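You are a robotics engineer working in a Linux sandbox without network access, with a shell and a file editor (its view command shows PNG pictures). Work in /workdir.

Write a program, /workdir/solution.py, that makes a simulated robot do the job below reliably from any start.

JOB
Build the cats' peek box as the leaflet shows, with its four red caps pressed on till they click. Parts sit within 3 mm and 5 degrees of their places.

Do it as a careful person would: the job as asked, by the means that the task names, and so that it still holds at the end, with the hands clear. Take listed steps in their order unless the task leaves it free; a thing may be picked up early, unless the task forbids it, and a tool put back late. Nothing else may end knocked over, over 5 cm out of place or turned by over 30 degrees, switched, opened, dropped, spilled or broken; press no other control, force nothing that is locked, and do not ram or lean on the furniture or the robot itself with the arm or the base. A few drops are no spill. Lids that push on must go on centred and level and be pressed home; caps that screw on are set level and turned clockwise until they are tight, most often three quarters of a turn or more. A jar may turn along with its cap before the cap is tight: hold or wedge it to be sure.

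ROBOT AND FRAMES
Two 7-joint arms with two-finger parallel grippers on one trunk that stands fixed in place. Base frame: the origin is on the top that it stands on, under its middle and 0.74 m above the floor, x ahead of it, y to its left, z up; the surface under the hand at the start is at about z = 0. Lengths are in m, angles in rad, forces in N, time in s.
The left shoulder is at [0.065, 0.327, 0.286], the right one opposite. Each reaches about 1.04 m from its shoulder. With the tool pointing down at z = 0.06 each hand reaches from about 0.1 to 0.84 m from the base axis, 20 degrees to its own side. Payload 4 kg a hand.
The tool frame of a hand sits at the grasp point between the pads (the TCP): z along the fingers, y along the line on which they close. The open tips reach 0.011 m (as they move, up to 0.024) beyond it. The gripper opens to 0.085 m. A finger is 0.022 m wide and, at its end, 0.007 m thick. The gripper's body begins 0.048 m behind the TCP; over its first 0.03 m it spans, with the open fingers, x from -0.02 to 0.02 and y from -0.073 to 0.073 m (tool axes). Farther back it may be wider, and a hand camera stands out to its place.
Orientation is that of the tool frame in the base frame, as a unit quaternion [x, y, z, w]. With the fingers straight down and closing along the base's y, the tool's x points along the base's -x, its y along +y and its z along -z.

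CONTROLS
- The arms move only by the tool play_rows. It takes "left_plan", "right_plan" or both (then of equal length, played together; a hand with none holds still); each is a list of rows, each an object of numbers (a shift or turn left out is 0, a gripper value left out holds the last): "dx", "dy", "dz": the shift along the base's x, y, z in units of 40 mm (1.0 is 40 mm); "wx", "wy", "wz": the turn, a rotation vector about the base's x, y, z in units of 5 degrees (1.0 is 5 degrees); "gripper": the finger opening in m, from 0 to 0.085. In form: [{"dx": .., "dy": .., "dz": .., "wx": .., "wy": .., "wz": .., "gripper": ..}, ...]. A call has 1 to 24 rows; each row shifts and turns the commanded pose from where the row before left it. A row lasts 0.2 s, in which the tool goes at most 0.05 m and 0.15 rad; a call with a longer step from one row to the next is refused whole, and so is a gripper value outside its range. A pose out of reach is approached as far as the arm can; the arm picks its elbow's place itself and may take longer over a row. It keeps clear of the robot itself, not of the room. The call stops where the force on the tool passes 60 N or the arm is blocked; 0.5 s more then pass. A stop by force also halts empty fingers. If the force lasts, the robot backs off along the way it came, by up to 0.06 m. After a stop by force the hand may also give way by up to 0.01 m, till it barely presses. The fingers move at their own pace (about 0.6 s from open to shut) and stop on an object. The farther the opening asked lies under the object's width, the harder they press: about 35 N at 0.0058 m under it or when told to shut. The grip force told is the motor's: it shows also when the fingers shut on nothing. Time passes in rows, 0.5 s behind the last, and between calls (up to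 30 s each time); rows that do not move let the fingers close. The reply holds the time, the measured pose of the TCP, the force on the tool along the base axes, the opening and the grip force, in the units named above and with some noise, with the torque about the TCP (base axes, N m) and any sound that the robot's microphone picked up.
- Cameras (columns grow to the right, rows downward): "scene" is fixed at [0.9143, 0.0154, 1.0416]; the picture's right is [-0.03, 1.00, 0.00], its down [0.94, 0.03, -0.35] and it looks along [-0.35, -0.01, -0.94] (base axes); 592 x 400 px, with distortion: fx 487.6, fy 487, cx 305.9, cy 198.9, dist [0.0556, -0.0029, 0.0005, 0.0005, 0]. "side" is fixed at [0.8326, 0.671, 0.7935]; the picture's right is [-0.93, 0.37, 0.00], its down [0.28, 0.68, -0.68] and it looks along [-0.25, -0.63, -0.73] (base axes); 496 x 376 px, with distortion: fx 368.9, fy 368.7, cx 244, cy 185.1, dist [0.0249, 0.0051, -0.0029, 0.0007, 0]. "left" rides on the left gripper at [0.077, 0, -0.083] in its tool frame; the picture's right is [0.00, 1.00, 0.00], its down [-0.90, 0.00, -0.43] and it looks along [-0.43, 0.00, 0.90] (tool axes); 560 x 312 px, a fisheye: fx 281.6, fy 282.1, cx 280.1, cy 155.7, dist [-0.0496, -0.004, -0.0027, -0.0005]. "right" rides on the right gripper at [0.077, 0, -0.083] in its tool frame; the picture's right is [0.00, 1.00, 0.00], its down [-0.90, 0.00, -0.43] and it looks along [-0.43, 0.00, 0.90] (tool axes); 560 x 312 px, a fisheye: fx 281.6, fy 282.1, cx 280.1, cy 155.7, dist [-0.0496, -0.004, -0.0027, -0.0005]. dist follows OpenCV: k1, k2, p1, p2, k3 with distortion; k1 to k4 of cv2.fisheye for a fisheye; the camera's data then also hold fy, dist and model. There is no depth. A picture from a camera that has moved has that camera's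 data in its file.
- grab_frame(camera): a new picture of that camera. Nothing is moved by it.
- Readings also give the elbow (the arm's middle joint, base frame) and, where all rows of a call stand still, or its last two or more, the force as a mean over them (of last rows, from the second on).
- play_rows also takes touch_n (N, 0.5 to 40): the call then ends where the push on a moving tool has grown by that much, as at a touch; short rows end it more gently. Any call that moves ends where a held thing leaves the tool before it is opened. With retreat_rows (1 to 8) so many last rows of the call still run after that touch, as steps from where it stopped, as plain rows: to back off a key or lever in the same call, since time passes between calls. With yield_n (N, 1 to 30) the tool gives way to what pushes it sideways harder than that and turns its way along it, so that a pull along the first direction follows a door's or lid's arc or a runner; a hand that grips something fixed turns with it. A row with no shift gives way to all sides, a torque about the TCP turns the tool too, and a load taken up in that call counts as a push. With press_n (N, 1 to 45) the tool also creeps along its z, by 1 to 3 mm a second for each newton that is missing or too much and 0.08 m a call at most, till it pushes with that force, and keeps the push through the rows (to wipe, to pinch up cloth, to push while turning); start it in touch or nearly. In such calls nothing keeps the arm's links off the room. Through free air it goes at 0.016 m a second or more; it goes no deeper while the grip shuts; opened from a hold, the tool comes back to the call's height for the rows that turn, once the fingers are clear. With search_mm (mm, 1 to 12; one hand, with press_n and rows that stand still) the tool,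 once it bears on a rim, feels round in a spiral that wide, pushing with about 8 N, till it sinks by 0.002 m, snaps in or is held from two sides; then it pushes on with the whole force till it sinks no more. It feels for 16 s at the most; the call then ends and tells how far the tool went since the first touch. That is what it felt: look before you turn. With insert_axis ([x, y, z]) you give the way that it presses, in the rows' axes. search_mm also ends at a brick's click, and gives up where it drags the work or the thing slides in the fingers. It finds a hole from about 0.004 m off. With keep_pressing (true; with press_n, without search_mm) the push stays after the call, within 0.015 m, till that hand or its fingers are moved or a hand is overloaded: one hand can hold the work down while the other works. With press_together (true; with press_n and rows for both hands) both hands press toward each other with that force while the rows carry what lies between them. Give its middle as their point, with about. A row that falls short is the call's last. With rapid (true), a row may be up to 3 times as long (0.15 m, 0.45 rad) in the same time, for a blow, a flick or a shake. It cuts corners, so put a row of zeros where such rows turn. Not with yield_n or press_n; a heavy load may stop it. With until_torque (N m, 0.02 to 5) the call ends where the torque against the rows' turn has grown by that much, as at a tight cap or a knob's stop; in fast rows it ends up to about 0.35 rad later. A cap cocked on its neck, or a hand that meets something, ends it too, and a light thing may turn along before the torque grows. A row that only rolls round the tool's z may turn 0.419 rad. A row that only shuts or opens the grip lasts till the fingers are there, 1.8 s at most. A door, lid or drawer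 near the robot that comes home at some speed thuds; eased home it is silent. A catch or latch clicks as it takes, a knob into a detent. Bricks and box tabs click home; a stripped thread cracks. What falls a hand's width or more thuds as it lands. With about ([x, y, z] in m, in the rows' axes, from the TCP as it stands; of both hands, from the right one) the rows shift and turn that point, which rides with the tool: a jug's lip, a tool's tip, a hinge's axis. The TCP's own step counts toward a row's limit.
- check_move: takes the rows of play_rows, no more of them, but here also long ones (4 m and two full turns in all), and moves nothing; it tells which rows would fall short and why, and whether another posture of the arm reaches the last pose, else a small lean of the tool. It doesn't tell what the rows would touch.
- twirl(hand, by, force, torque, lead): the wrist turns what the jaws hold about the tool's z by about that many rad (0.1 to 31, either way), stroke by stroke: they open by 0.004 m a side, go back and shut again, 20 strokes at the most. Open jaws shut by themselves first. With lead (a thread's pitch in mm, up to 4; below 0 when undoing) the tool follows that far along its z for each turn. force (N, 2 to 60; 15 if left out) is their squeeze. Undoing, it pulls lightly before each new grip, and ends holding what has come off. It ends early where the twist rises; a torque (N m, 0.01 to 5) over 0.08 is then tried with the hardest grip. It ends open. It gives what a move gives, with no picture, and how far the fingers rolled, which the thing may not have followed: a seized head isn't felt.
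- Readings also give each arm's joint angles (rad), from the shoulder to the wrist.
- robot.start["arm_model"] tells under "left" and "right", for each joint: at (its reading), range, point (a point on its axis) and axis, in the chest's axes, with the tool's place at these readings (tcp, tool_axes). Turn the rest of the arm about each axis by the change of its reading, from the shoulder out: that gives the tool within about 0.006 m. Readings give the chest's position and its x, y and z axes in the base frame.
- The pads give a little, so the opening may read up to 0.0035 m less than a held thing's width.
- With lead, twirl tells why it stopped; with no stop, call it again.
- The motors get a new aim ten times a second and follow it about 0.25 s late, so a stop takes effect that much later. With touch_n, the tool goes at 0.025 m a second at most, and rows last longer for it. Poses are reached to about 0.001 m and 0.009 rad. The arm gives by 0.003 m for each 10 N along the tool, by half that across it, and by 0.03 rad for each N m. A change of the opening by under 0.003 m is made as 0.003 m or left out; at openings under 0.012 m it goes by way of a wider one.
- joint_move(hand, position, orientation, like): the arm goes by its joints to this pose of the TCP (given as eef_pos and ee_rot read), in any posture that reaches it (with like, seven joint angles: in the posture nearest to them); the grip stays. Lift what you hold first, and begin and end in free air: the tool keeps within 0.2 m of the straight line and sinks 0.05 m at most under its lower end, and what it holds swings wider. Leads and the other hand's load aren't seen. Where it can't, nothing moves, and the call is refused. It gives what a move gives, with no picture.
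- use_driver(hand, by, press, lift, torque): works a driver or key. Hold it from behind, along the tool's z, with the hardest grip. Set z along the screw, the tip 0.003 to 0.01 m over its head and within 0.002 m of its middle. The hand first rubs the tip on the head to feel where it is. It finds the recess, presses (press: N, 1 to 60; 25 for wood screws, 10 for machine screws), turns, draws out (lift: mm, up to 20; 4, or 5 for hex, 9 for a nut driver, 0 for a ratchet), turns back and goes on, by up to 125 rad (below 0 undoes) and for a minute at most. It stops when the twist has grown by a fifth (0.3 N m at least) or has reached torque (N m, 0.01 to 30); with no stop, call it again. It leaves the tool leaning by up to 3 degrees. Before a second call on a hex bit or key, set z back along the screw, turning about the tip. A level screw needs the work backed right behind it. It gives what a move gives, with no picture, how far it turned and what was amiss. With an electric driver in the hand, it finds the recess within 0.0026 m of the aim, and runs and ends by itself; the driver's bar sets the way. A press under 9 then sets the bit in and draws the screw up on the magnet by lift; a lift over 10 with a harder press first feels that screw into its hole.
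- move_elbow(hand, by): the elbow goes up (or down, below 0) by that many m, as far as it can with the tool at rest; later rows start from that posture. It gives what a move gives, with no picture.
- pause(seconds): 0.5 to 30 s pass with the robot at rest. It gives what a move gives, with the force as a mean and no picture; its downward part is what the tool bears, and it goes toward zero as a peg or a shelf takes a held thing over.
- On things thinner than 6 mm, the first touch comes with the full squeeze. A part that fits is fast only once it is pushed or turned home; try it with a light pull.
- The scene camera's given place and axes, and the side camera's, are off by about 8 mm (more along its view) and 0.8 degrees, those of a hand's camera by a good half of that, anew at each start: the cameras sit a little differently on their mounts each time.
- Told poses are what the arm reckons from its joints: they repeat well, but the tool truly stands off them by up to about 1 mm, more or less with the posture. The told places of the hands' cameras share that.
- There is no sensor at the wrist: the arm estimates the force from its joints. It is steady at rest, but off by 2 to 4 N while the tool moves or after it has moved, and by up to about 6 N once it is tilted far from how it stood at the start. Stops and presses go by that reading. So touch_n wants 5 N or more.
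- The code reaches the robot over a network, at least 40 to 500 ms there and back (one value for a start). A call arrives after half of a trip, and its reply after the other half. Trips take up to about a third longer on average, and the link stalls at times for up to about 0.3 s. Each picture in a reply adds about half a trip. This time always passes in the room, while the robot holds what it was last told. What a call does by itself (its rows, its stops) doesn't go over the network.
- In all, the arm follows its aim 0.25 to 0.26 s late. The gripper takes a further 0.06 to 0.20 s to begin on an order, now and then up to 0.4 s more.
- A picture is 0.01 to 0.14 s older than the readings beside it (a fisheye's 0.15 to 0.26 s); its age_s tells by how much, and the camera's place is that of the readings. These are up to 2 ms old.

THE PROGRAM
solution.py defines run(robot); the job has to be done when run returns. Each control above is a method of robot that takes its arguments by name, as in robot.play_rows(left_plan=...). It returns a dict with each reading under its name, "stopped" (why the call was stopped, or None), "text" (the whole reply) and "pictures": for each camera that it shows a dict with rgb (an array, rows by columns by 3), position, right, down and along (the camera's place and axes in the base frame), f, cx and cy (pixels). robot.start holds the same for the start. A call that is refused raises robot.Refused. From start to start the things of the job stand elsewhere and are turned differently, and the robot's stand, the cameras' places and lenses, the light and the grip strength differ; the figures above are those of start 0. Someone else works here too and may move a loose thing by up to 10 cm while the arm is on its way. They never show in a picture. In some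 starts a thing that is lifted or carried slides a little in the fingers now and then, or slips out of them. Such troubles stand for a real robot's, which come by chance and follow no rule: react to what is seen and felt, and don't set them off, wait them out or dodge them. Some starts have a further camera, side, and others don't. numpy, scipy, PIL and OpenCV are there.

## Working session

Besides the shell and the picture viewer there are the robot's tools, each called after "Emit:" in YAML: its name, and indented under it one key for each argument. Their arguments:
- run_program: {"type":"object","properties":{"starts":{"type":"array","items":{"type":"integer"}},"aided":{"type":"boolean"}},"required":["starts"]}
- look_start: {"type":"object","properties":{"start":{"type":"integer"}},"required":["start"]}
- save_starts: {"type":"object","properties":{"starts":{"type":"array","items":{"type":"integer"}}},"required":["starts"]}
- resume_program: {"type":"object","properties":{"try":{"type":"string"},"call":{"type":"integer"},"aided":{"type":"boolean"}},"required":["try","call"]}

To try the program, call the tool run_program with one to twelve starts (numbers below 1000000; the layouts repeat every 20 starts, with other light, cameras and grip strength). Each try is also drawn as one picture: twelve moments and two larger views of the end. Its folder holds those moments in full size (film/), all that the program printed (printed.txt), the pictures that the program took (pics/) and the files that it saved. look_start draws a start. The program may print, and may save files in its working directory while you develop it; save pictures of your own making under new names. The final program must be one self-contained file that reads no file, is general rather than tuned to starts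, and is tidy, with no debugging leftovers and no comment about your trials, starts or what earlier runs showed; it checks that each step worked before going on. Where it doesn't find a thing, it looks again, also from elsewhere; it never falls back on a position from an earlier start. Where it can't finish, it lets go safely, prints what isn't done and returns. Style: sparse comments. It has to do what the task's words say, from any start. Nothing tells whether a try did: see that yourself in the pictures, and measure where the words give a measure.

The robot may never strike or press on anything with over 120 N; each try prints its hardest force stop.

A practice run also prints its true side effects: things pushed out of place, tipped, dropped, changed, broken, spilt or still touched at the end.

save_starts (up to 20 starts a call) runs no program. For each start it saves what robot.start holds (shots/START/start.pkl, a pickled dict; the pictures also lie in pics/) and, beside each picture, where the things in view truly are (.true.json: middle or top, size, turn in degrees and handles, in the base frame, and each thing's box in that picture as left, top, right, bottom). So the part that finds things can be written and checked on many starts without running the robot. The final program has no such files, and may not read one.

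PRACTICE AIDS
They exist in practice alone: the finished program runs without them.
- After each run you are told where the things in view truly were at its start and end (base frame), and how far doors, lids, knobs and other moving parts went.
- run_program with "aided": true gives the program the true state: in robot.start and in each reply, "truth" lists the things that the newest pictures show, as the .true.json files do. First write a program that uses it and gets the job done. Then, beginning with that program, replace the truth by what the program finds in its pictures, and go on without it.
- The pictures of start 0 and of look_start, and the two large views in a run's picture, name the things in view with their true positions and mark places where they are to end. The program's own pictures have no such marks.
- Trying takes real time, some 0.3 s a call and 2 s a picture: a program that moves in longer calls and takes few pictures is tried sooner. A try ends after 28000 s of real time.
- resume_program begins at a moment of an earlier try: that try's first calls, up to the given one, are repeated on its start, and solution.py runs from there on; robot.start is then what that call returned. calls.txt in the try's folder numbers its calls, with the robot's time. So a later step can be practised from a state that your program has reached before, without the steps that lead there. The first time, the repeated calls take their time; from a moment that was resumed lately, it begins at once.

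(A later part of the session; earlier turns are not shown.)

```bash
cd /workdir && cat src/a_geom.py src/b_shapes.py
```

```text
"""Builds the cats' peek box: dividers, posts, walls, lid and caps, in the leaflet's order."""
import contextlib
import functools
import itertools
import math
import re

import cv2
import numpy as np
from scipy import ndimage, optimize
from scipy.spatial.transform import Rotation

MM = 0.001
EX, EY, EZ = np.eye(3)
DOWN = np.diag([-1.0, 1.0, -1.0])


# ---------------------------------------------------------------- geometry

def unit(v):
    v = np.asarray(v, float)
    return v / (np.linalg.norm(v, axis=-1, keepdims=True) + 1e-12)


def rot(vec):
    return Rotation.from_rotvec(vec).as_matrix()


def rotvec(R):
    return Rotation.from_matrix(R).as_rotvec()


def turn(axis, degrees):
    return rot(np.radians(degrees) * np.asarray(axis, float))


def pose(p=(0, 0, 0), R=np.eye(3)):
    T = np.zeros((*np.broadcast_shapes(np.shape(p)[:-1], R.shape[:-2]), 4, 4))
    T[..., :3, 3], T[..., :3, :3], T[..., 3, 3] = p, R, 1
    return T


def flat(x, y, z, yaw=0.0):
    return pose((x, y, z), turn(EZ, yaw))


def inv(T):
    out = np.zeros_like(T)
    out[..., :3, :3] = np.swapaxes(T[..., :3, :3], -1, -2)
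    out[..., :3, 3] = -np.einsum('...ji,...j->...i', T[..., :3, :3], T[..., :3, 3])
    out[..., 3, 3] = 1
    return out


def apply(T, points):
    return points @ np.swapaxes(T[..., :3, :3], -1, -2) + T[..., None, :3, 3]


def shifted(T, by):
    T = T.copy()
    T[..., :3, 3] += by
    return T


def nudged(T, twist):
    """Shifts T and turns it about its own origin, both in base axes."""
    return pose(T[:3, 3] + twist[:3], rot(twist[3:]) @ T[:3, :3])


def offset(T, ref):
    return np.r_[T[:3, 3] - ref[:3, 3], rotvec(T[:3, :3] @ ref[:3, :3].T)]


def apart(T, ref):
    d = offset(T, ref)
    return np.linalg.norm(d[:3]), math.degrees(np.linalg.norm(d[3:]))


def swing(a, b):
    """The least rotation that takes direction a to direction b."""
    axis = np.cross(a, b)
    if np.linalg.norm(axis) < 1e-9:
        axis = np.cross(a, [0.3, 0.5, 0.8]) * 1e-9
    return rot(axis / np.linalg.norm(axis) * math.atan2(np.linalg.norm(axis), np.dot(a, b)))


def lean_and_yaw(R):
    lean = swing(-EZ, R[:, 2])
    level = lean.T @ R @ DOWN
    return rotvec(lean), math.atan2(level[1, 0], level[0, 0])


def tool_pose(p, yaw=0.0, lean=(0, 0, 0)):
    return pose(p, rot(lean) @ turn(EZ, yaw) @ DOWN)


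class Boxes:
    """A set of oriented boxes: poses (..., n, 4, 4) and half sizes (n, 3)."""

    def __init__(self, poses, half):
        self.poses, self.half = np.asarray(poses, float), np.asarray(half, float)

    @staticmethod
    def spans(*spans):
        lo, hi = np.array(spans, float)[:, 0::2] * MM, np.array(spans, float)[:, 1::2] * MM
        return Boxes([pose(c) for c in (lo + hi) / 2], abs(hi - lo) / 2)

    @staticmethod
    def join(sets):
        sets = list(sets)
        return Boxes(np.concatenate([s.poses for s in sets], -3), np.concatenate([s.half for s in sets]))

    def at(self, T):
        return Boxes(T[..., None, :, :] @ self.poses, self.half)

    def pick(self, which):
        return Boxes(self.poses[..., which, :, :], self.half[which])

    def corners(self):
        signs = np.array(list(itertools.product((-1, 1), repeat=3)))
        return apply(self.poses, signs * self.half[:, None])

    def grown(self, by):
        return Boxes(self.poses, self.half + by)

    def dotted(self, step):
        """Points all over the boxes."""
        grids = [itertools.product(*(np.linspace(-h, h, math.ceil(2 * h / step) + 1) for h in half))
                 for half in self.half]
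        return np.concatenate([apply(T, np.array(list(grid))) for T, grid in zip(self.poses, grids)])

    def distance(self, points):
        """Signed distance of each point to the nearest box."""
        best = np.full(points.shape[:-1], np.inf)
        for T, half in zip(self.poses, self.half):
            d = abs((points - T[:3, 3]) @ T[:3, :3]) - half
            best = np.minimum(best, np.linalg.norm(np.maximum(d, 0), axis=-1) + np.minimum(d.max(-1), 0))
        return best

    def hides(self, eye, points, slack):
        """Whether a box lies on the sight line to each point, more than slack before it."""
        rays = points - eye
        length = np.linalg.norm(rays, axis=-1)
        R = self.poses[:, :3, :3]
        start = np.einsum('nji,nj->ni', R, eye - self.poses[:, :3, 3])[:, None]
        way = (rays / length[:, None]) @ R + 1e-12
        a, b = (-self.half[:, None] - start) / way, (self.half[:, None] - start) / way
        near, far = np.minimum(a, b).max(-1), np.maximum(a, b).min(-1)
        return ((near < far) & (near > 0) & (near < length - slack)).any(0)

    def gap(self, other, limit=0.03):
        """Least separation from the boxes of other (below 0: overlap), for each leading index."""
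        poses = self.poses.reshape(-1, len(self.half), 4, 4)
        best = np.full(len(poses), limit)
        local = np.einsum('bji,kabj->kabi', other.poses[:, :3, :3],
                          poses[:, :, None, :3, 3] - other.poses[:, :3, 3])
        rough = np.linalg.norm(np.maximum(abs(local) - other.half, 0), axis=-1)
        k, a, b = np.nonzero(rough - np.linalg.norm(self.half, axis=1)[:, None] < limit)
        t, ha, hb = local[k, a, b], self.half[a], other.half[b]
        R = np.swapaxes(other.poses[b, :3, :3], 1, 2) @ poses[k, a, :3, :3]
        A = abs(R)
        gap = np.maximum((abs(t) - hb - np.einsum('nij,nj->ni', A, ha)).max(1),
                         (abs(np.einsum('nij,ni->nj', R, t)) - ha - np.einsum('nij,ni->nj', A, hb)).max(1))
        for i, j in itertools.product(range(3), repeat=2):
            i1, i2, j1, j2 = (i + 1) % 3, (i + 2) % 3, (j + 1) % 3, (j + 2) % 3
            size = np.hypot(R[:, i1, j], R[:, i2, j])
            d = (abs(t[:, i2] * R[:, i1, j] - t[:, i1] * R[:, i2, j]) - hb[:, i1] * A[:, i2, j]
                 - hb[:, i2] * A[:, i1, j] - ha[:, j1] * A[:, i, j2] - ha[:, j2] * A[:, i, j1])
            gap = np.where(size > 0.05, np.maximum(gap, d / (size + 1e-9)), gap)
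        np.minimum.at(best, k, gap)
        return best.reshape(self.poses.shape[:-3])


class Relief:
    """The height of a set of boxes over the table, spread sideways by a margin."""

    CELL, CORNER, CELLS = 0.003, np.array([-0.2, -1.2]), np.array([450, 800])

    def __init__(self, boxes, margin=0.0):
        self.heights = np.zeros(self.CELLS, np.float32)
        for T, half, corners in zip(boxes.poses, boxes.half + (self.CELL / 4), boxes.corners()):
            (i0, j0), (i1, j1) = self.index(corners.min(0) - self.CELL), self.index(corners.max(0) + self.CELL)
            grid = np.stack(np.meshgrid(np.arange(i0, i1 + 1), np.arange(j0, j1 + 1), indexing='ij'), -1)
            start = (grid * self.CELL + self.CORNER - T[:2, 3]) @ T[:2, :3]
            a, b = ((side * half - start) / (T[2, :3] + 1e-9) for side in (-1, 1))
            bottom, top = np.minimum(a, b).max(-1), np.maximum(a, b).min(-1)
            patch = self.heights[i0:i1 + 1, j0:j1 + 1]
            np.maximum(patch, np.where(bottom < top, top + T[2, 3] - self.CELL / 4, 0), out=patch)
        size = 2 * round(margin / self.CELL) + 1
        self.heights = cv2.dilate(self.heights, cv2.getStructuringElement(cv2.MORPH_ELLIPSE, (size, size)))

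    def index(self, points):
        return np.clip(np.round((points[..., :2] - self.CORNER) / self.CELL).astype(int), 0, self.CELLS - 1)

    def at(self, points):
        index = self.index(points)
        return self.heights[index[..., 0], index[..., 1]]


# ---------------------------------------------------------------- shapes

HOLLOW, RIDGE, SMOOTH = range(3)


class Shape:
    """A part in mm: boxes less cuts, one turned piece about z, round holes; with the edges that it shows."""

    def __init__(self, name, colour, solid=(), cuts=(), turned=(), holes=(), corner=0, step=3.0, turns=()):
        self.name, self.colour, self.step, self.holes = name, colour, step * MM, holes
        self.profile = np.array(turned, float).reshape(-1, 2) * MM
        rod = [(max(r for r, _ in turned), turned[0][1], turned[-1][1])] if turned else []
        self.core, self.hull = (Boxes.spans(*solid, *[square(0, 0, r * k, z0, z1) for r, z0, z1 in rod])
                                for k in (0.65, 1.0))
        self.cuts = Boxes.spans(*cuts) if cuts else None
        corners = self.hull.corners().reshape(-1, 3)
        self.lo, self.hi = corners.min(0), corners.max(0)
        self.middle = (self.lo + self.hi) / 2
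        self.radius = np.linalg.norm(self.hi - self.middle)
        across = (self.lo, self.hi) if solid else np.zeros((2, 3))
        self.marks = np.array([(a[0], b[1], c[2]) for a in across for b in across for c in (self.lo, self.hi)])
        self.alike = [pose(self.middle - R @ self.middle, R) for R in (np.eye(3), *turns)]
        rows = [row for span in (*solid, *cuts) for row in self.straight_edges(span)]
        run = unit(np.diff(self.profile, axis=0))
        self.slopes = np.c_[run[:, 1], -run[:, 0]]
        for i, (r, z) in enumerate(self.profile):
            below = self.slopes[i - 1] if i else np.array([0, 1 if solid else -1])
            above = self.slopes[i] if i < len(run) else np.array([0, 1])
            kind = HOLLOW if solid and not i else SMOOTH if below @ above > 0.9 else RIDGE
            rows += self.round_edges(z * EZ, EZ, r, below, above, kind)
        for centre, up, r in holes:
            rows += self.round_edges(np.array(centre) * MM, up, r * MM, (0, 1), (-1, 0), RIDGE)
        rows = np.array(rows)
        rows = rows[(abs(rows[:, :2] - self.middle[:2]) < (self.hi - self.middle)[:2] - corner * MM + 1e-6).any(1)]
        self.points, self.along, self.kind = rows[:, :3], rows[:, 3:6], rows[:, 12]
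        self.normals = rows[:, 6:12].reshape(-1, 2, 3)
        self.filling = self.fill()

    def inside(self, points):
        full = self.core.distance(points) < 0
        return full & (self.cuts.distance(points) > 0) if self.cuts else full

    def fill(self):
        points = np.random.default_rng(0).uniform(self.lo, self.hi, (3000, 3))
        keep = self.core.distance(points) < 0
        for centre, up, r in self.holes if self.hull.half[0].min() < 4 * MM else ():
            keep &= np.linalg.norm(np.cross(points - np.array(centre) * MM, up), axis=1) > r * MM
        return points[keep][:24]

    def straight_edges(self, span):
        ends = np.sort(np.reshape(span, (3, 2)), 1) * MM
        sides = np.array([(1, 1), (1, -1), (-1, 1), (-1, -1)])
        for a, i, j in itertools.product(range(3), (0, 1), (0, 1)):
            u, v, w = np.roll(np.eye(3), -a, 0)
            at = spaced(*ends[a], self.step)
            points = at[:, None] * u + ends[(a + 1) % 3, i] * v + ends[(a + 2) % 3, j] * w
            for p, full in zip(points, self.inside(points[:, None] + sides @ [v, w] * 0.1 * MM)):
                if full.sum() in (1, 3):
                    s = -sides[full][0] if full.sum() == 1 else sides[~full][0]
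                    yield np.r_[p, u, s[0] * v, s[1] * w, RIDGE if full.sum() == 1 else HOLLOW]

    def round_edges(self, centre, up, r, first, second, kind):
        angles = spaced(0, 2 * math.pi, min(0.55, self.step / r))
        radial = np.c_[np.cos(angles), np.sin(angles), 0 * angles] @ swing(EZ, up).T
        return [np.r_[centre + r * n, np.cross(up, n), first @ np.array([n, up]), second @ np.array([n, up]), kind]
                for n in radial]

    def facing(self, eye, which=slice(None)):
        """Which edge points an eye (..., 3) in the part's own axes could see."""
        rays = unit(eye[..., None, :] - self.points[which])
        count = (np.einsum('nkj,...nj->...nk', self.normals[which], rays) > 0.02).sum(-1)
        kind = self.kind[which]
        return np.where(kind == HOLLOW, count == 2, np.where(kind == RIDGE, count > 0, count == 1))

    def edges(self, eye):
        """Points and directions of the edges and outlines that face an eye."""
        seen = self.facing(eye)
        points, along = [self.points[seen]], [self.along[seen]]
        for a, b, n in zip(self.profile, self.profile[1:], self.slopes):
            cosine = (n @ a - n[1] * eye[2]) / (n[0] * math.hypot(eye[0], eye[1]) + 1e-12)
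            for sign in (-1, 1) if abs(cosine) < 0.9 else ():
                angle = math.atan2(eye[1], eye[0]) + sign * math.acos(cosine)
                plane = np.array([(math.cos(angle), math.sin(angle), 0), EZ])
                at = spaced(0, 1, self.step / np.linalg.norm(b - a))[:, None]
                points.append((a + at * (b - a)) @ plane)
                along.append(unit(b - a) @ plane + 0 * at)
        return np.concatenate(points), np.concatenate(along)


def misfit(shape, T, place):
    """How far a part's corners lie from those of a place, whichever way round it may sit there."""
    ways = apply(place @ np.array(shape.alike), shape.marks)
    return np.linalg.norm(apply(T, shape.marks) - ways, axis=-1).max(1).min()


def spaced(start, end, step):
    count = max(1, round((end - start) / step))
    return start + (np.arange(count) + 0.5) / count * (end - start)


def mirrored(x, y):
    return [(sx * x, sy * y) for sx, sy in ((1, 1), (-1, 1), (-1, -1), (1, -1))]


def square(x, y, half, z0, z1):
    return x - half, x + half, y - half, y + half, z0, z1


def panel(name, colour, length, height, peek_at, peek_radius, notch=None):
    return Shape(name, colour, [(-length / 2, length / 2, -2.5, 2.5, 0, height)],
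                 cuts=[(-2.9, 2.9, -2.5, 2.5, *notch)] if notch else (),
                 holes=[((x, y, height / 2), unit((0, y, 0)), peek_radius) for x, y in mirrored(peek_at, 2.5)],
                 turns=[turn(axis, 180) for axis in ([EZ] if notch else [EZ, EX, EY])])


CORNERS = mirrored(97, 67)
FLOOR = Shape('floor', 'pale', [(-115, 115, -85, 85, 0, 16)],
              cuts=[square(x, y, 6.25, 4, 16) for x, y in CORNERS]
              + [(-94.2, 94.2, -2.75, 2.75, 12, 16), (-2.75, 2.75, -64.2, 64.2, 12, 16)],
              corner=7, step=4, turns=[turn(EZ, 180)])
LID = Shape('lid', 'pale', [(-115, 115, -85, 85, 0, 6)], turned=[(10.8, 6), (10.8, 28.5), (9.8, 30)],
            holes=[((x, y, z), up, r) for places, r in ((CORNERS, 5.3), (mirrored(48, 35), 22.8))
                   for x, y in places for z, up in ((6, EZ), (0, -EZ))],
            corner=7, step=4, turns=[turn(EZ, 180)])
POST = Shape('post', 'brown', [square(0, 0, 12.7, 11.5, 69.5), square(0, 0, 5.9, 0, 11.5)],
             cuts=[(6, 12.7, -2.7, 2.7, 11.5, 69.5), (-2.7, 2.7, 6, 12.7, 11.5, 69.5)],
             turned=[(4.8, 69.5), (4.8, 82), (3.6, 84.5)], step=2.5)
CAP = Shape('cap', 'red', turned=[(11.7, 0), (11.7, 11), (11.2, 14.8), (9.2, 18.5)], holes=[((0, 0, 0), -EZ, 5.2)],
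            step=2.5, turns=[turn(EZ, angle) for angle in range(30, 360, 30)])
LONG_DIVIDER = panel('long divider', 'white', 188, 61, 48, 18, (30.5, 61))
SHORT_DIVIDER = panel('short divider', 'orange', 128, 61, 34, 17, (0, 30.5))
LONG_WALL = panel('long wall', 'green', 181, 57, 45, 18)
SHORT_WALL = panel('short wall', 'yellow', 121, 57, 28, 15)
PANELS = (LONG_WALL, SHORT_WALL, SHORT_DIVIDER, LONG_DIVIDER)

MAT_TOP, CAP_HEIGHT = 10 * MM, 20 * MM
HOLDERS = [(x, 279) for x in range(-125, 126, 50)]
RACK = [(105, -282 + 66 * k) for k in (-1.5, -0.5, 0.5, 1.5)]
BOARD = Shape('mat', 'blue', [(-166, 166, -421, 421, 0, 10), (87, 123, -407, -157, 10, 22)]
              + [(-140, 10, y - 5, y + 5, 10, 18) for y in (-349, -211)]
              + [(x + sx * 0.26, x + sx, y + sy - 5.7, y + sy + 5.7, 10, 25)
                 for x, y in HOLDERS for sx, sy in mirrored(11, 53)],
              cuts=[square(x, y, 6.2, 11, 22) for x, y in RACK], corner=12, step=6)
PATCH = Shape('table', 'blue', [(-50, 50, -50, 50, 10, 50)], step=50)


def seat(x, y, z, yaw=0):
    return flat(x * MM, y * MM, z * MM, yaw)


# The leaflet's steps: each part's seats on the floor, and the heights (mm) over them where it has to thread in.
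SEATS = {LONG_DIVIDER: [seat(0, 0, 12)],
         SHORT_DIVIDER: [seat(0, 0, 12, 90)],
         POST: [seat(x, y, 4.5, 180 + 90 * k) for k, (x, y) in enumerate(CORNERS)],
         LONG_WALL: [seat(0, y, 16) for y in (-67, 67)],
         SHORT_WALL: [seat(x, 0, 16, 90) for x in (-97, 97)],
         LID: [seat(0, 0, 74)],
         CAP: [seat(x, y, 80) for x, y in CORNERS]}
GATES = {LONG_DIVIDER: (4,), SHORT_DIVIDER: (61, 30.5, 4), POST: (11.5,),
         LONG_WALL: (73, 58), SHORT_WALL: (73, 58), LID: (15,), CAP: (9,)}
```

```bash
cd /workdir && cat src/e_arm.py src/f_room.py
```

```text
# ---------------------------------------------------------------- arms

UPPER_ARM, FOREARM, WRIST_TO_TCP = 0.4208, 0.3143, 0.3096
WIDE_OPEN = 0.085
ROW_KEYS = ('dx', 'dy', 'dz', 'wx', 'wy', 'wz')
ROW_UNITS = np.repeat([0.04, math.radians(5)], 3)


class Setback(Exception):
    """A step did not go as planned."""


class BadHold(Setback):
    """A part has shifted in the fingers so that it has to be taken anew."""


class Lost(Setback):
    """A part is not where it was."""

    def __init__(self, shape, near):
        super().__init__(f'lost a {shape.name}')
        self.shape, self.near = shape, near


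def tip_reach(width):
    return math.sqrt(0.0575 ** 2 - (width / 2 - 0.0055) ** 2) - 0.0335


def gripper(width):
    """The hand as boxes in its tool frame: the two pads first, the camera and the wrist last."""
    h, t = width / 2 / MM, tip_reach(width) / MM
    links = [(-11, 11, h, h + 7.5, t - 37.5, t), (-8, 8, h + 7, h + 14, t - 37.5, t - 5.5),
             (-19.5, 19.5, h, h + 15, t - 52, t - 37.5), (-14, 14, h + 15, h + 31, t - 60, t - 44),
             (-19.5, 19.5, min(h, 12), max(h + 31, 62), -95, t - 52)]
    return Boxes.spans(*[(x0, x1, s * y0, s * y1, z0, z1) for x0, x1, y0, y1, z0, z1 in links for s in (-1, 1)],
                       (-20, 20, -30, 30, -95, -48), (-62, 38, -43, 43, -150, -80), (30, 98, -16, 16, -125, -79),
                       (-47, 76, -50, 50, -180, -125), (-47, 47, -47, 47, -330, -180))


def glide(A, B, count, long_way=False):
    """Poses on the straight line from A to B, leaning and turning evenly."""
    (lean0, yaw0), (lean1, yaw1) = lean_and_yaw(A[:3, :3]), lean_and_yaw(B[:3, :3])
    by = wrapped(yaw1 - yaw0)
    by -= math.copysign(2 * math.pi, by) * long_way
    f = (np.arange(count)[:, None] + 1) / count
    R = rot(lean0 + f * (lean1 - lean0)) @ rot((yaw0 + f * by) * EZ) @ DOWN
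    return pose(A[:3, 3] + f * (B[:3, 3] - A[:3, 3]), R)


def wrapped(angle):
    return (angle + math.pi) % (2 * math.pi) - math.pi


def as_rows(start, poses):
    return [dict(zip(ROW_KEYS, map(float, offset(B, A) / ROW_UNITS))) for A, B in zip([start, *poses], poses)]


def paced(start, poses, step=0.04, spin=0.14):
    """The same path in steps that one row each can take."""
    rows = []
    for A, B in zip([start, *poses], poses):
        d = offset(B, A)
        count = max(1, math.ceil(max(np.linalg.norm(d[:3]) / step, np.linalg.norm(d[3:]) / spin) - 1e-6))
        rows += [nudged(A, d * (k + 1) / count) for k in range(count)]
    return rows


def backed(tools, by):
    return shifted(tools, -by * tools[..., :3, 2])


def leaning(tools):
    return np.arccos(np.clip(-tools[..., 2, 2], -1, 1))


class Arm:
    def __init__(self, room, side):
        self.room, self.side, self.outward = room, side, 1 if side == 'left' else -1
        start = room.robot.start
        model = start['arm_model'][side]
        chest = pose(start['chest position'], np.transpose(start['chest axes']))
        self.shoulder = apply(chest, np.array([[*model['point'][0][:2], model['point'][1][2]]]))[0]
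        self.first_sign = np.sign(model['axis'][0][2])
        self.last_sign = np.sign(np.dot(model['axis'][6], model['tool_axes'][2]))
        self.mount, self.held, self.grip, self.failures = Mount(), None, 0.0, []
        self.aim = self.at()
        self.camera = inv(self.aim) @ View(start['pictures'][side]).told

    def read(self, name):
        return self.room.readings[f'{self.side}_{name}']

    def at(self):
        return pose(self.read('eef_pos'), Rotation.from_quat(self.read('ee_rot')).as_matrix())

    def width(self):
        return float(np.clip(self.read('grip_width'), 0, WIDE_OPEN))

    def holds(self, width, within=0.0016):
        return self.read('grip_force') > 5 and self.width() > 0.002 and abs(self.width() - width) < within

    def joints(self, poses):
        """Where the wrist and the raised elbow are at each pose."""
        wrist = backed(poses, WRIST_TO_TCP)[..., :3, 3]
        line = wrist - self.shoulder
        far = np.linalg.norm(line, axis=-1, keepdims=True)
        along = (UPPER_ARM ** 2 - FOREARM ** 2 + far ** 2) / (2 * far)
        up = unit(EZ - line * line[..., 2:] / far ** 2) * np.sqrt(np.maximum(UPPER_ARM ** 2 - along ** 2, 0))
        return wrist, self.shoulder + line * along / far + up

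    def bones(self, poses):
        """Points along the arm, from the back of the hand to the elbow."""
        wrist, elbow = self.joints(poses)
        back = backed(poses, 0.2)[..., :3, 3]
        return np.stack([back, *np.linspace((back + wrist) / 2, wrist, 2), *np.linspace(wrist, elbow, 6)[1:]], -2)

    def posture(self, poses):
        """The wrist's distance from the shoulder, its bend and its roll."""
        z, (wrist, elbow) = poses[..., :3, 2], self.joints(poses)
        forearm = unit(wrist - elbow)
        hinge = np.cross(z, forearm)
        roll = np.arctan2((hinge * poses[..., :3, 0]).sum(-1), (hinge * poses[..., :3, 1]).sum(-1))
        return np.linalg.norm(wrist - self.shoulder, axis=-1), np.arccos(np.clip((forearm * z).sum(-1), -1, 1)), roll

    def strain(self, poses):
        """0 for easy poses, more near the joints' ends, infinite out of reach."""
        far, bend, roll = self.posture(poses)
        cost = (np.maximum(far - 0.67, 0) * 15 + np.maximum(bend - 1.7, 0) * 3 + np.maximum(0.5 - bend, 0) * 3
                + np.maximum(abs(roll) - 2.4, 0) * 2)
        return np.where((far < 0.72) & (far > 0.27) & (bend < 1.96) & (bend > 0.15) & (abs(roll) < 2.9), cost, np.inf)

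    def long_way(self, goal):
        """Whether the wrist has to turn the long way round to get to a pose."""
        roll = np.unwrap(self.posture(np.array([self.aim, *glide(self.aim, goal, 12)]))[2])
        now = self.read('joint angles')[6] * self.last_sign
        return abs(now + wrapped(roll[0] - now) + roll[-1] - roll[0]) > math.pi

    def play(self, poses, grip=None, rest=0, **options):
        """Plays one row to each pose and then rests; gives why the arm stopped, if it did."""
        rows = as_rows(self.aim, poses) + [{} for _ in range(rest)]
        if grip is not None:
            rows[0]['gripper'] = float(np.clip(grip, 0, WIDE_OPEN))
        for i in range(0, len(rows), 24):
            stopped = self.room.call('play_rows', **{f'{self.side}_plan': rows[i:i + 24]}, **options)['stopped']
            if stopped or self.held and not self.holds(self.grip):
                break
        self.aim = poses[-1] if len(poses) else self.aim
        shift, angle = apart(self.aim, self.at())
        if stopped or shift > 1.2 * MM or angle > 0.6:
            self.aim = self.at()
        return stopped

    def slide(self, goal, step=0.03, **options):
        return self.play(paced(self.aim, [goal], step), **options)

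    def steer(self, goal, step, **options):
        """Slides to a pose, making up for how far the hand now stands off its aim."""
        self.aim = self.at()
        return self.slide(goal, step, **options)

    def set_grip(self, width):
        self.play([], width, rest=1)

    def shortfall(self, poses):
        """Why the arm could not follow a path, if it could not."""
        every = math.ceil(len(poses) / 24)
        rows = as_rows(self.aim, list(poses)[::-every][::-1])
        try:
            return self.room.robot.check_move(**{f'{self.side}_plan': rows})['text'].partition('fall short')[2]
        except self.room.robot.Refused as refusal:
            return str(refusal)

    def repose(self, T):
        """Goes to a pose by the joints, ending in the usual elbow-up posture."""
        _, bend, roll = self.posture(T)
        line = self.joints(T)[0] - self.shoulder
        like = [self.first_sign * math.atan2(line[1], line[0]), 0.6, 0, 1.5, 0, bend, self.last_sign * roll]
        self.room.call('joint_move', hand=self.side, position=T[:3, 3].tolist(), like=list(map(float, like)),
                       orientation=Rotation.from_matrix(T[:3, :3]).as_quat().tolist())
        self.aim = self.at()


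# ---------------------------------------------------------------- moving about and looking

CLEARANCE = 0.015
OVER_ALL_PARTS = 0.105
LOOKS = np.array([turn(EZ, yaw) @ DOWN @ turn(EY, lean)
                  for yaw in range(0, 360, 20) for lean in (70, 55, 15, 0, -15, -30, -45)])
AIMS = unit([(0, 0, 1), (-0.3, 0, 1), (0.3, 0, 1)])
DETOURS = np.array(list(itertools.product(np.arange(0.36, 0.7, 0.055), np.arange(-0.42, 0.5, 0.07))))


def surroundings(mat):
    """The table, the leaflet that leans behind the mat, and what stands past the table's right end."""
    foot = mat[0, 3] - 0.18
    leaflet = Boxes.spans((-200, 0, -330, 330, -20, 340)).at(pose((foot, 0, 0), turn(EY, -35)))
    beyond = Boxes.spans((-100, 1100, -1200, -625, 0, 180)).at(pose((0, mat[1, 3], 0)))
    return Boxes.join([Boxes.spans((-200, 1100, -1200, 1200, -50, 0)), leaflet, beyond])


class Room:
    """The robot, with what it knows of the things around it."""

    def __init__(self, robot):
        self.robot, self.readings = robot, robot.start
        self.arms = [Arm(self, 'left'), Arm(self, 'right')]
        self.things, self.floor, self.clicks = [], None, 0
        self.limits = surroundings(flat(0.55, 0, 0))

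    def call(self, name, **arguments):
        try:
            self.readings = getattr(self.robot, name)(**arguments)
        except self.robot.Refused as refusal:
            raise Setback(f'a move was refused: {refusal}') from None
        self.clicks += bool(re.search(r'heard:.*(snap|click)', self.readings['text']))
        return self.readings

    def other(self, arm):
        return self.arms[arm is self.arms[0]]

    def tools(self):
        return {arm.side: arm.at() for arm in self.arms}

    def standing(self, *without):
        return [t for t in self.things if t not in without and not isinstance(t.parent, str)]

    def loose(self, shape):
        return [t for t in self.things if t.shape is shape and t.parent is not self.floor]

    def built(self):
        return [t for t in self.things if self.floor in t.chain()]

    def open_seats(self, shape):
        taken = [middle(shape, t.local) for t in self.built() if t.shape is shape]
        return [s for s in SEATS[shape] if all(np.linalg.norm(middle(shape, s) - spot) > 0.02 for spot in taken)]

    def over_box(self, points, margin=0.0):
        return (abs(apply(inv(self.floor.at()), points)[:, :2]) < FLOOR.hi[:2] + margin).all(1)

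    def astray(self, points):
        """How far points lie off the mat toward the table's edges."""
        x, y, _ = np.moveaxis(apply(inv(self.board.local), points), -1, 0)
        return np.maximum(x - 0.15, 0) + np.maximum(abs(y) - 0.42, 0)

    def obstacles(self, *without):
        return Boxes.join([self.limits] + [t.shape.hull.at(t.at()) for t in self.standing(*without)])

    def bulk(self, arm, width=None):
        """A hand and what it holds, in the tool frame."""
        hand = gripper(arm.width() if width is None else width)
        return Boxes.join([hand, arm.held.shape.hull.at(arm.held.local)]) if arm.held else hand

    def leeway(self, arm, poses, sinking=0.0):
        """The gap from an arm at each pose to the other arm, whose hand may yet sink by so much."""
        other = self.other(arm)
        there = [shifted(other.at(), -by * EZ) for by in {0, sinking / 2, sinking}]
        hands = self.bulk(arm).at(poses).gap(Boxes.join(self.bulk(other).at(T) for T in there), 0.05)
        between = arm.bones(poses)[:, :, None] - other.bones(np.array(there)).reshape(-1, 3)
        return np.minimum(hands, np.linalg.norm(between, axis=-1).min((1, 2)) - 0.13)

    def crowded(self, arm, poses, sinking=0.0):
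        """Whether the other arm is too near to each pose."""
        other = self.other(arm)
        uncrossed = (arm.joints(poses)[0] - other.joints(other.at())[0])[:, 1] * arm.outward
        return (uncrossed < 0.08) | (self.leeway(arm, poses, sinking) < 0.035)

    def route(self, arm, goal, opening):
        """A way to a pose over all that stands between; a load is kept low, and off the box and the table's edge."""
        start, load = arm.aim, arm.held
        relief = Relief(self.obstacles(), CLEARANCE)
        dots = Boxes.join([self.bulk(arm), self.bulk(arm, opening).pick(slice(8))]).dotted(0.025)
        long_way = arm.long_way(goal)
        spin = apart(glide(start, goal, 8, long_way)[0], start)[1] * 8
        direct = np.linalg.norm(goal[:2, 3] - start[:2, 3])
        extra = np.linalg.norm(DETOURS - start[:2, 3], axis=1) + np.linalg.norm(DETOURS - goal[:2, 3], axis=1) - direct
        found = []
        for via in [(start[:2, 3] + goal[:2, 3]) / 2, *DETOURS[extra < (0.25 if load else -1)]]:
            corners = np.array([start[:2, 3], via, goal[:2, 3]])
            marks = np.r_[0, np.cumsum(np.linalg.norm(np.diff(corners, axis=0), axis=1) + 1e-9)]
            count = math.ceil(max(marks[-1] / 0.024, spin / 7.5, 1))
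            poses = np.array([start, *glide(start, goal, count, long_way)])
            for axis in (0, 1):
                poses[:, axis, 3] = np.interp(np.linspace(0, marks[-1], count + 1), marks, corners[:, axis])
            points = apply(poses, dots)
            ground = np.maximum(relief.at(points), 0 if load else OVER_ALL_PARTS)
            needed = poses[:, 2, 3] + (ground + CLEARANCE - points[..., 2]).max(1)
            needed = ndimage.maximum_filter1d(needed, 3, mode='nearest')
            if not load:
                needed = np.maximum(needed, poses[:, 2, 3])
            steps = abs(np.arange(count + 1) - np.arange(count + 1)[:, None])
            needed[[0, -1]] = np.maximum(needed[[0, -1]], poses[[0, -1], 2, 3])
            poses[:, 2, 3] = (needed - 0.02 * steps).max(1)
            cost = 100 * (arm.posture(poses)[0] > 0.722).mean() + marks[-1]
            if load:
                centres = apply(poses, apply(load.local, load.shape.middle[None]))[:, 0]
                risk = 12 * centres[:, 2] + 4 * self.over_box(centres, 0.01) + 30 * np.maximum(centres[:, 0] - 0.66, 0)
                cost += risk.mean() * max(marks[-1], spin / 400)
            found.append((cost, [poses[0], *poses, poses[-1], goal]))
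        return np.array(min(found, key=lambda way: way[0])[1])

    def travel(self, arm, goal, opening=None, make_way=True):
        """Takes a hand to a pose in free air; the other one makes way if it is empty."""
        other = self.other(arm)
        path = self.route(arm, goal, opening)
        if make_way and not other.held and self.crowded(arm, path).any():
            self.park(other)
        shortfall = arm.shortfall(path)
        if 'other arm' in shortfall and make_way and not other.held:
            self.park(other)
            shortfall = arm.shortfall(path)
        if other.held and ('other arm' in shortfall or self.leeway(arm, path[2:]).min() < 0.015):
            raise Setback(f'the {other.side} hand is in the way')
        if shortfall:
            high = shifted(goal, max(0, 0.25 - goal[2, 3]) * EZ)
            self.check(arm, arm.slide(shifted(arm.aim, max(0, 0.25 - arm.aim[2, 3]) * EZ)))
            arm.repose(high if np.isfinite(arm.strain(high)) else path[-2])
            path = self.route(arm, goal, opening)
        self.check(arm, arm.play(paced(arm.aim, path), opening, rest=2))
        shift, angle = apart(arm.at(), goal)
        if shift > 0.008 or angle > 3:
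            raise Setback(f'the {arm.side} hand fell short of its goal')

    def check(self, arm, stopped=None):
        """Raises a setback where the hand has lost its load or was stopped."""
        if arm.held and not arm.holds(arm.grip, WIDE_OPEN):
            part, arm.held = arm.held, None
            self.things.remove(part)
            raise Lost(part.shape, part.centre(self.tools()))
        if arm.held and not arm.holds(arm.grip):
            arm.grip = arm.width()
            raise BadHold(f'the {arm.held.shape.name} has shifted in the hand')
        if stopped:
            raise Setback(stopped)

    def park(self, arm):
        rest = tool_pose((0.42, arm.outward * 0.52, 0.28), arm.outward * 60)
        if apart(arm.aim, rest)[0] > 0.01:
            self.travel(arm, rest, make_way=False)

    def snap(self, arm):
        view = View(self.robot.grab_frame(camera=arm.side)['pictures'][arm.side], arm.side, arm.mount)
        view.tools = {**self.tools(), arm.side: view.told @ inv(arm.camera)}
        view.robot_boxes = Boxes.join(gripper(a.width()).pick(slice(11 if a is arm else None)).at(view.tools[a.side])
                                      for a in self.arms).grown(MM)
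        return view

    def viewpoints(self, arm, thing, distance, taken, sinking):
        """Poses for a hand's camera to look at a thing from, and how poor each one is."""
        other, sunk = self.other(arm), -sinking / 2 * EZ
        T = shifted(thing.at(self.tools()), sunk * (thing is other.held))
        target = middle(thing.shape, T)
        look, aim, far = np.array(list(itertools.product(range(len(LOOKS)), range(len(AIMS)), range(6)))).T
        R, far = LOOKS[look], 1.17 ** far
        rays = np.einsum('nij,nj->ni', R @ arm.camera[:3, :3], AIMS[aim])
        eyes = target - rays * distance * far[:, None]
        tools = pose(eyes - R @ arm.camera[:3, 3], R)
        roll = arm.posture(tools)[2] - arm.posture(arm.aim)[2]
        faces = 1 / (thing.shape.hi - thing.shape.lo)
        face_on = abs(rays @ T[:3, :3]) @ faces / np.linalg.norm(faces)
        cost = (arm.strain(tools) + 2.5 * far / (0.3 + 0.7 * face_on) + 0.7 * leaning(tools) + 0.15 * abs(roll)
                + 8 * (1 - AIMS[aim, 2]) + 5 * np.maximum(rays[:, 2] + 0.5, 0)
                + np.linalg.norm(tools[:, :3, 3] - arm.aim[:3, 3], axis=1))
        for view in taken:
            cost += 3 * np.exp((rays @ unit(target - view.eye()[:3, 3]) - 1) * 5)
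        cost[apply(tools, gripper(arm.width()).corners().reshape(-1, 3))[..., 2].min(1) < OVER_ALL_PARTS] = np.inf
        best = np.argsort(cost)[:np.isfinite(cost).sum()][:None if other.held else 250]
        if not len(best):
            return []
        cost, tools, eyes = cost[best], tools[best], eyes[best]
        blockers = [self.limits] + [t.shape.core.at(t.at()) for t in self.standing(thing)]
        if other.held:
            bulk = gripper(other.width()) if thing is other.held else self.bulk(other)
            blockers.append(bulk.at(shifted(other.at(), sunk)))
        blockers = Boxes.join(blockers)
        cost += 4 * np.mean([blockers.hides(spot, eyes, 0) for spot in apply(T, thing.shape.filling[:12])], 0)
        crowded = self.crowded(arm, tools, sinking)
        unfit = (gripper(arm.width()).at(tools).gap(self.obstacles()) < 0.025) | crowded & bool(other.held)
        return [(c, arm, tool) for c, tool in zip((cost + 0.4 * crowded)[~unfit], tools[~unfit])]

    def look_at(self, things, distance, taken=(), arms=None, sinking=0.0):
        """A new picture of any of some things, from a side that the views taken so far lack."""
        options = [option for arm in arms or self.arms if not arm.held for thing in things
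                   for option in self.viewpoints(arm, thing, distance, taken, sinking)]
        costs = np.array([cost for cost, _, _ in options])
        wrists = np.array([arm.joints(tool)[0] for _, arm, tool in options])
        for _ in options[:16]:
            best = costs.argmin()
            with contextlib.suppress(Setback):
                self.travel(*options[best][1:])
                return self.snap(options[best][1])
            costs += 2 * np.exp(-(np.linalg.norm(wrists - wrists[best], axis=1) / 0.07) ** 2)
        raise Setback(f'there is no view of the {things[0].shape.name}')

    def look_round(self, thing, distance, count, arms=None):
        """So many pictures of a thing from different sides, or at least two."""
        views = []
        try:
            while len(views) < count:
                views.append(self.look_at([thing], distance, views, arms))
        except Setback:
            if len(views) < 2:
                raise
        return views
```

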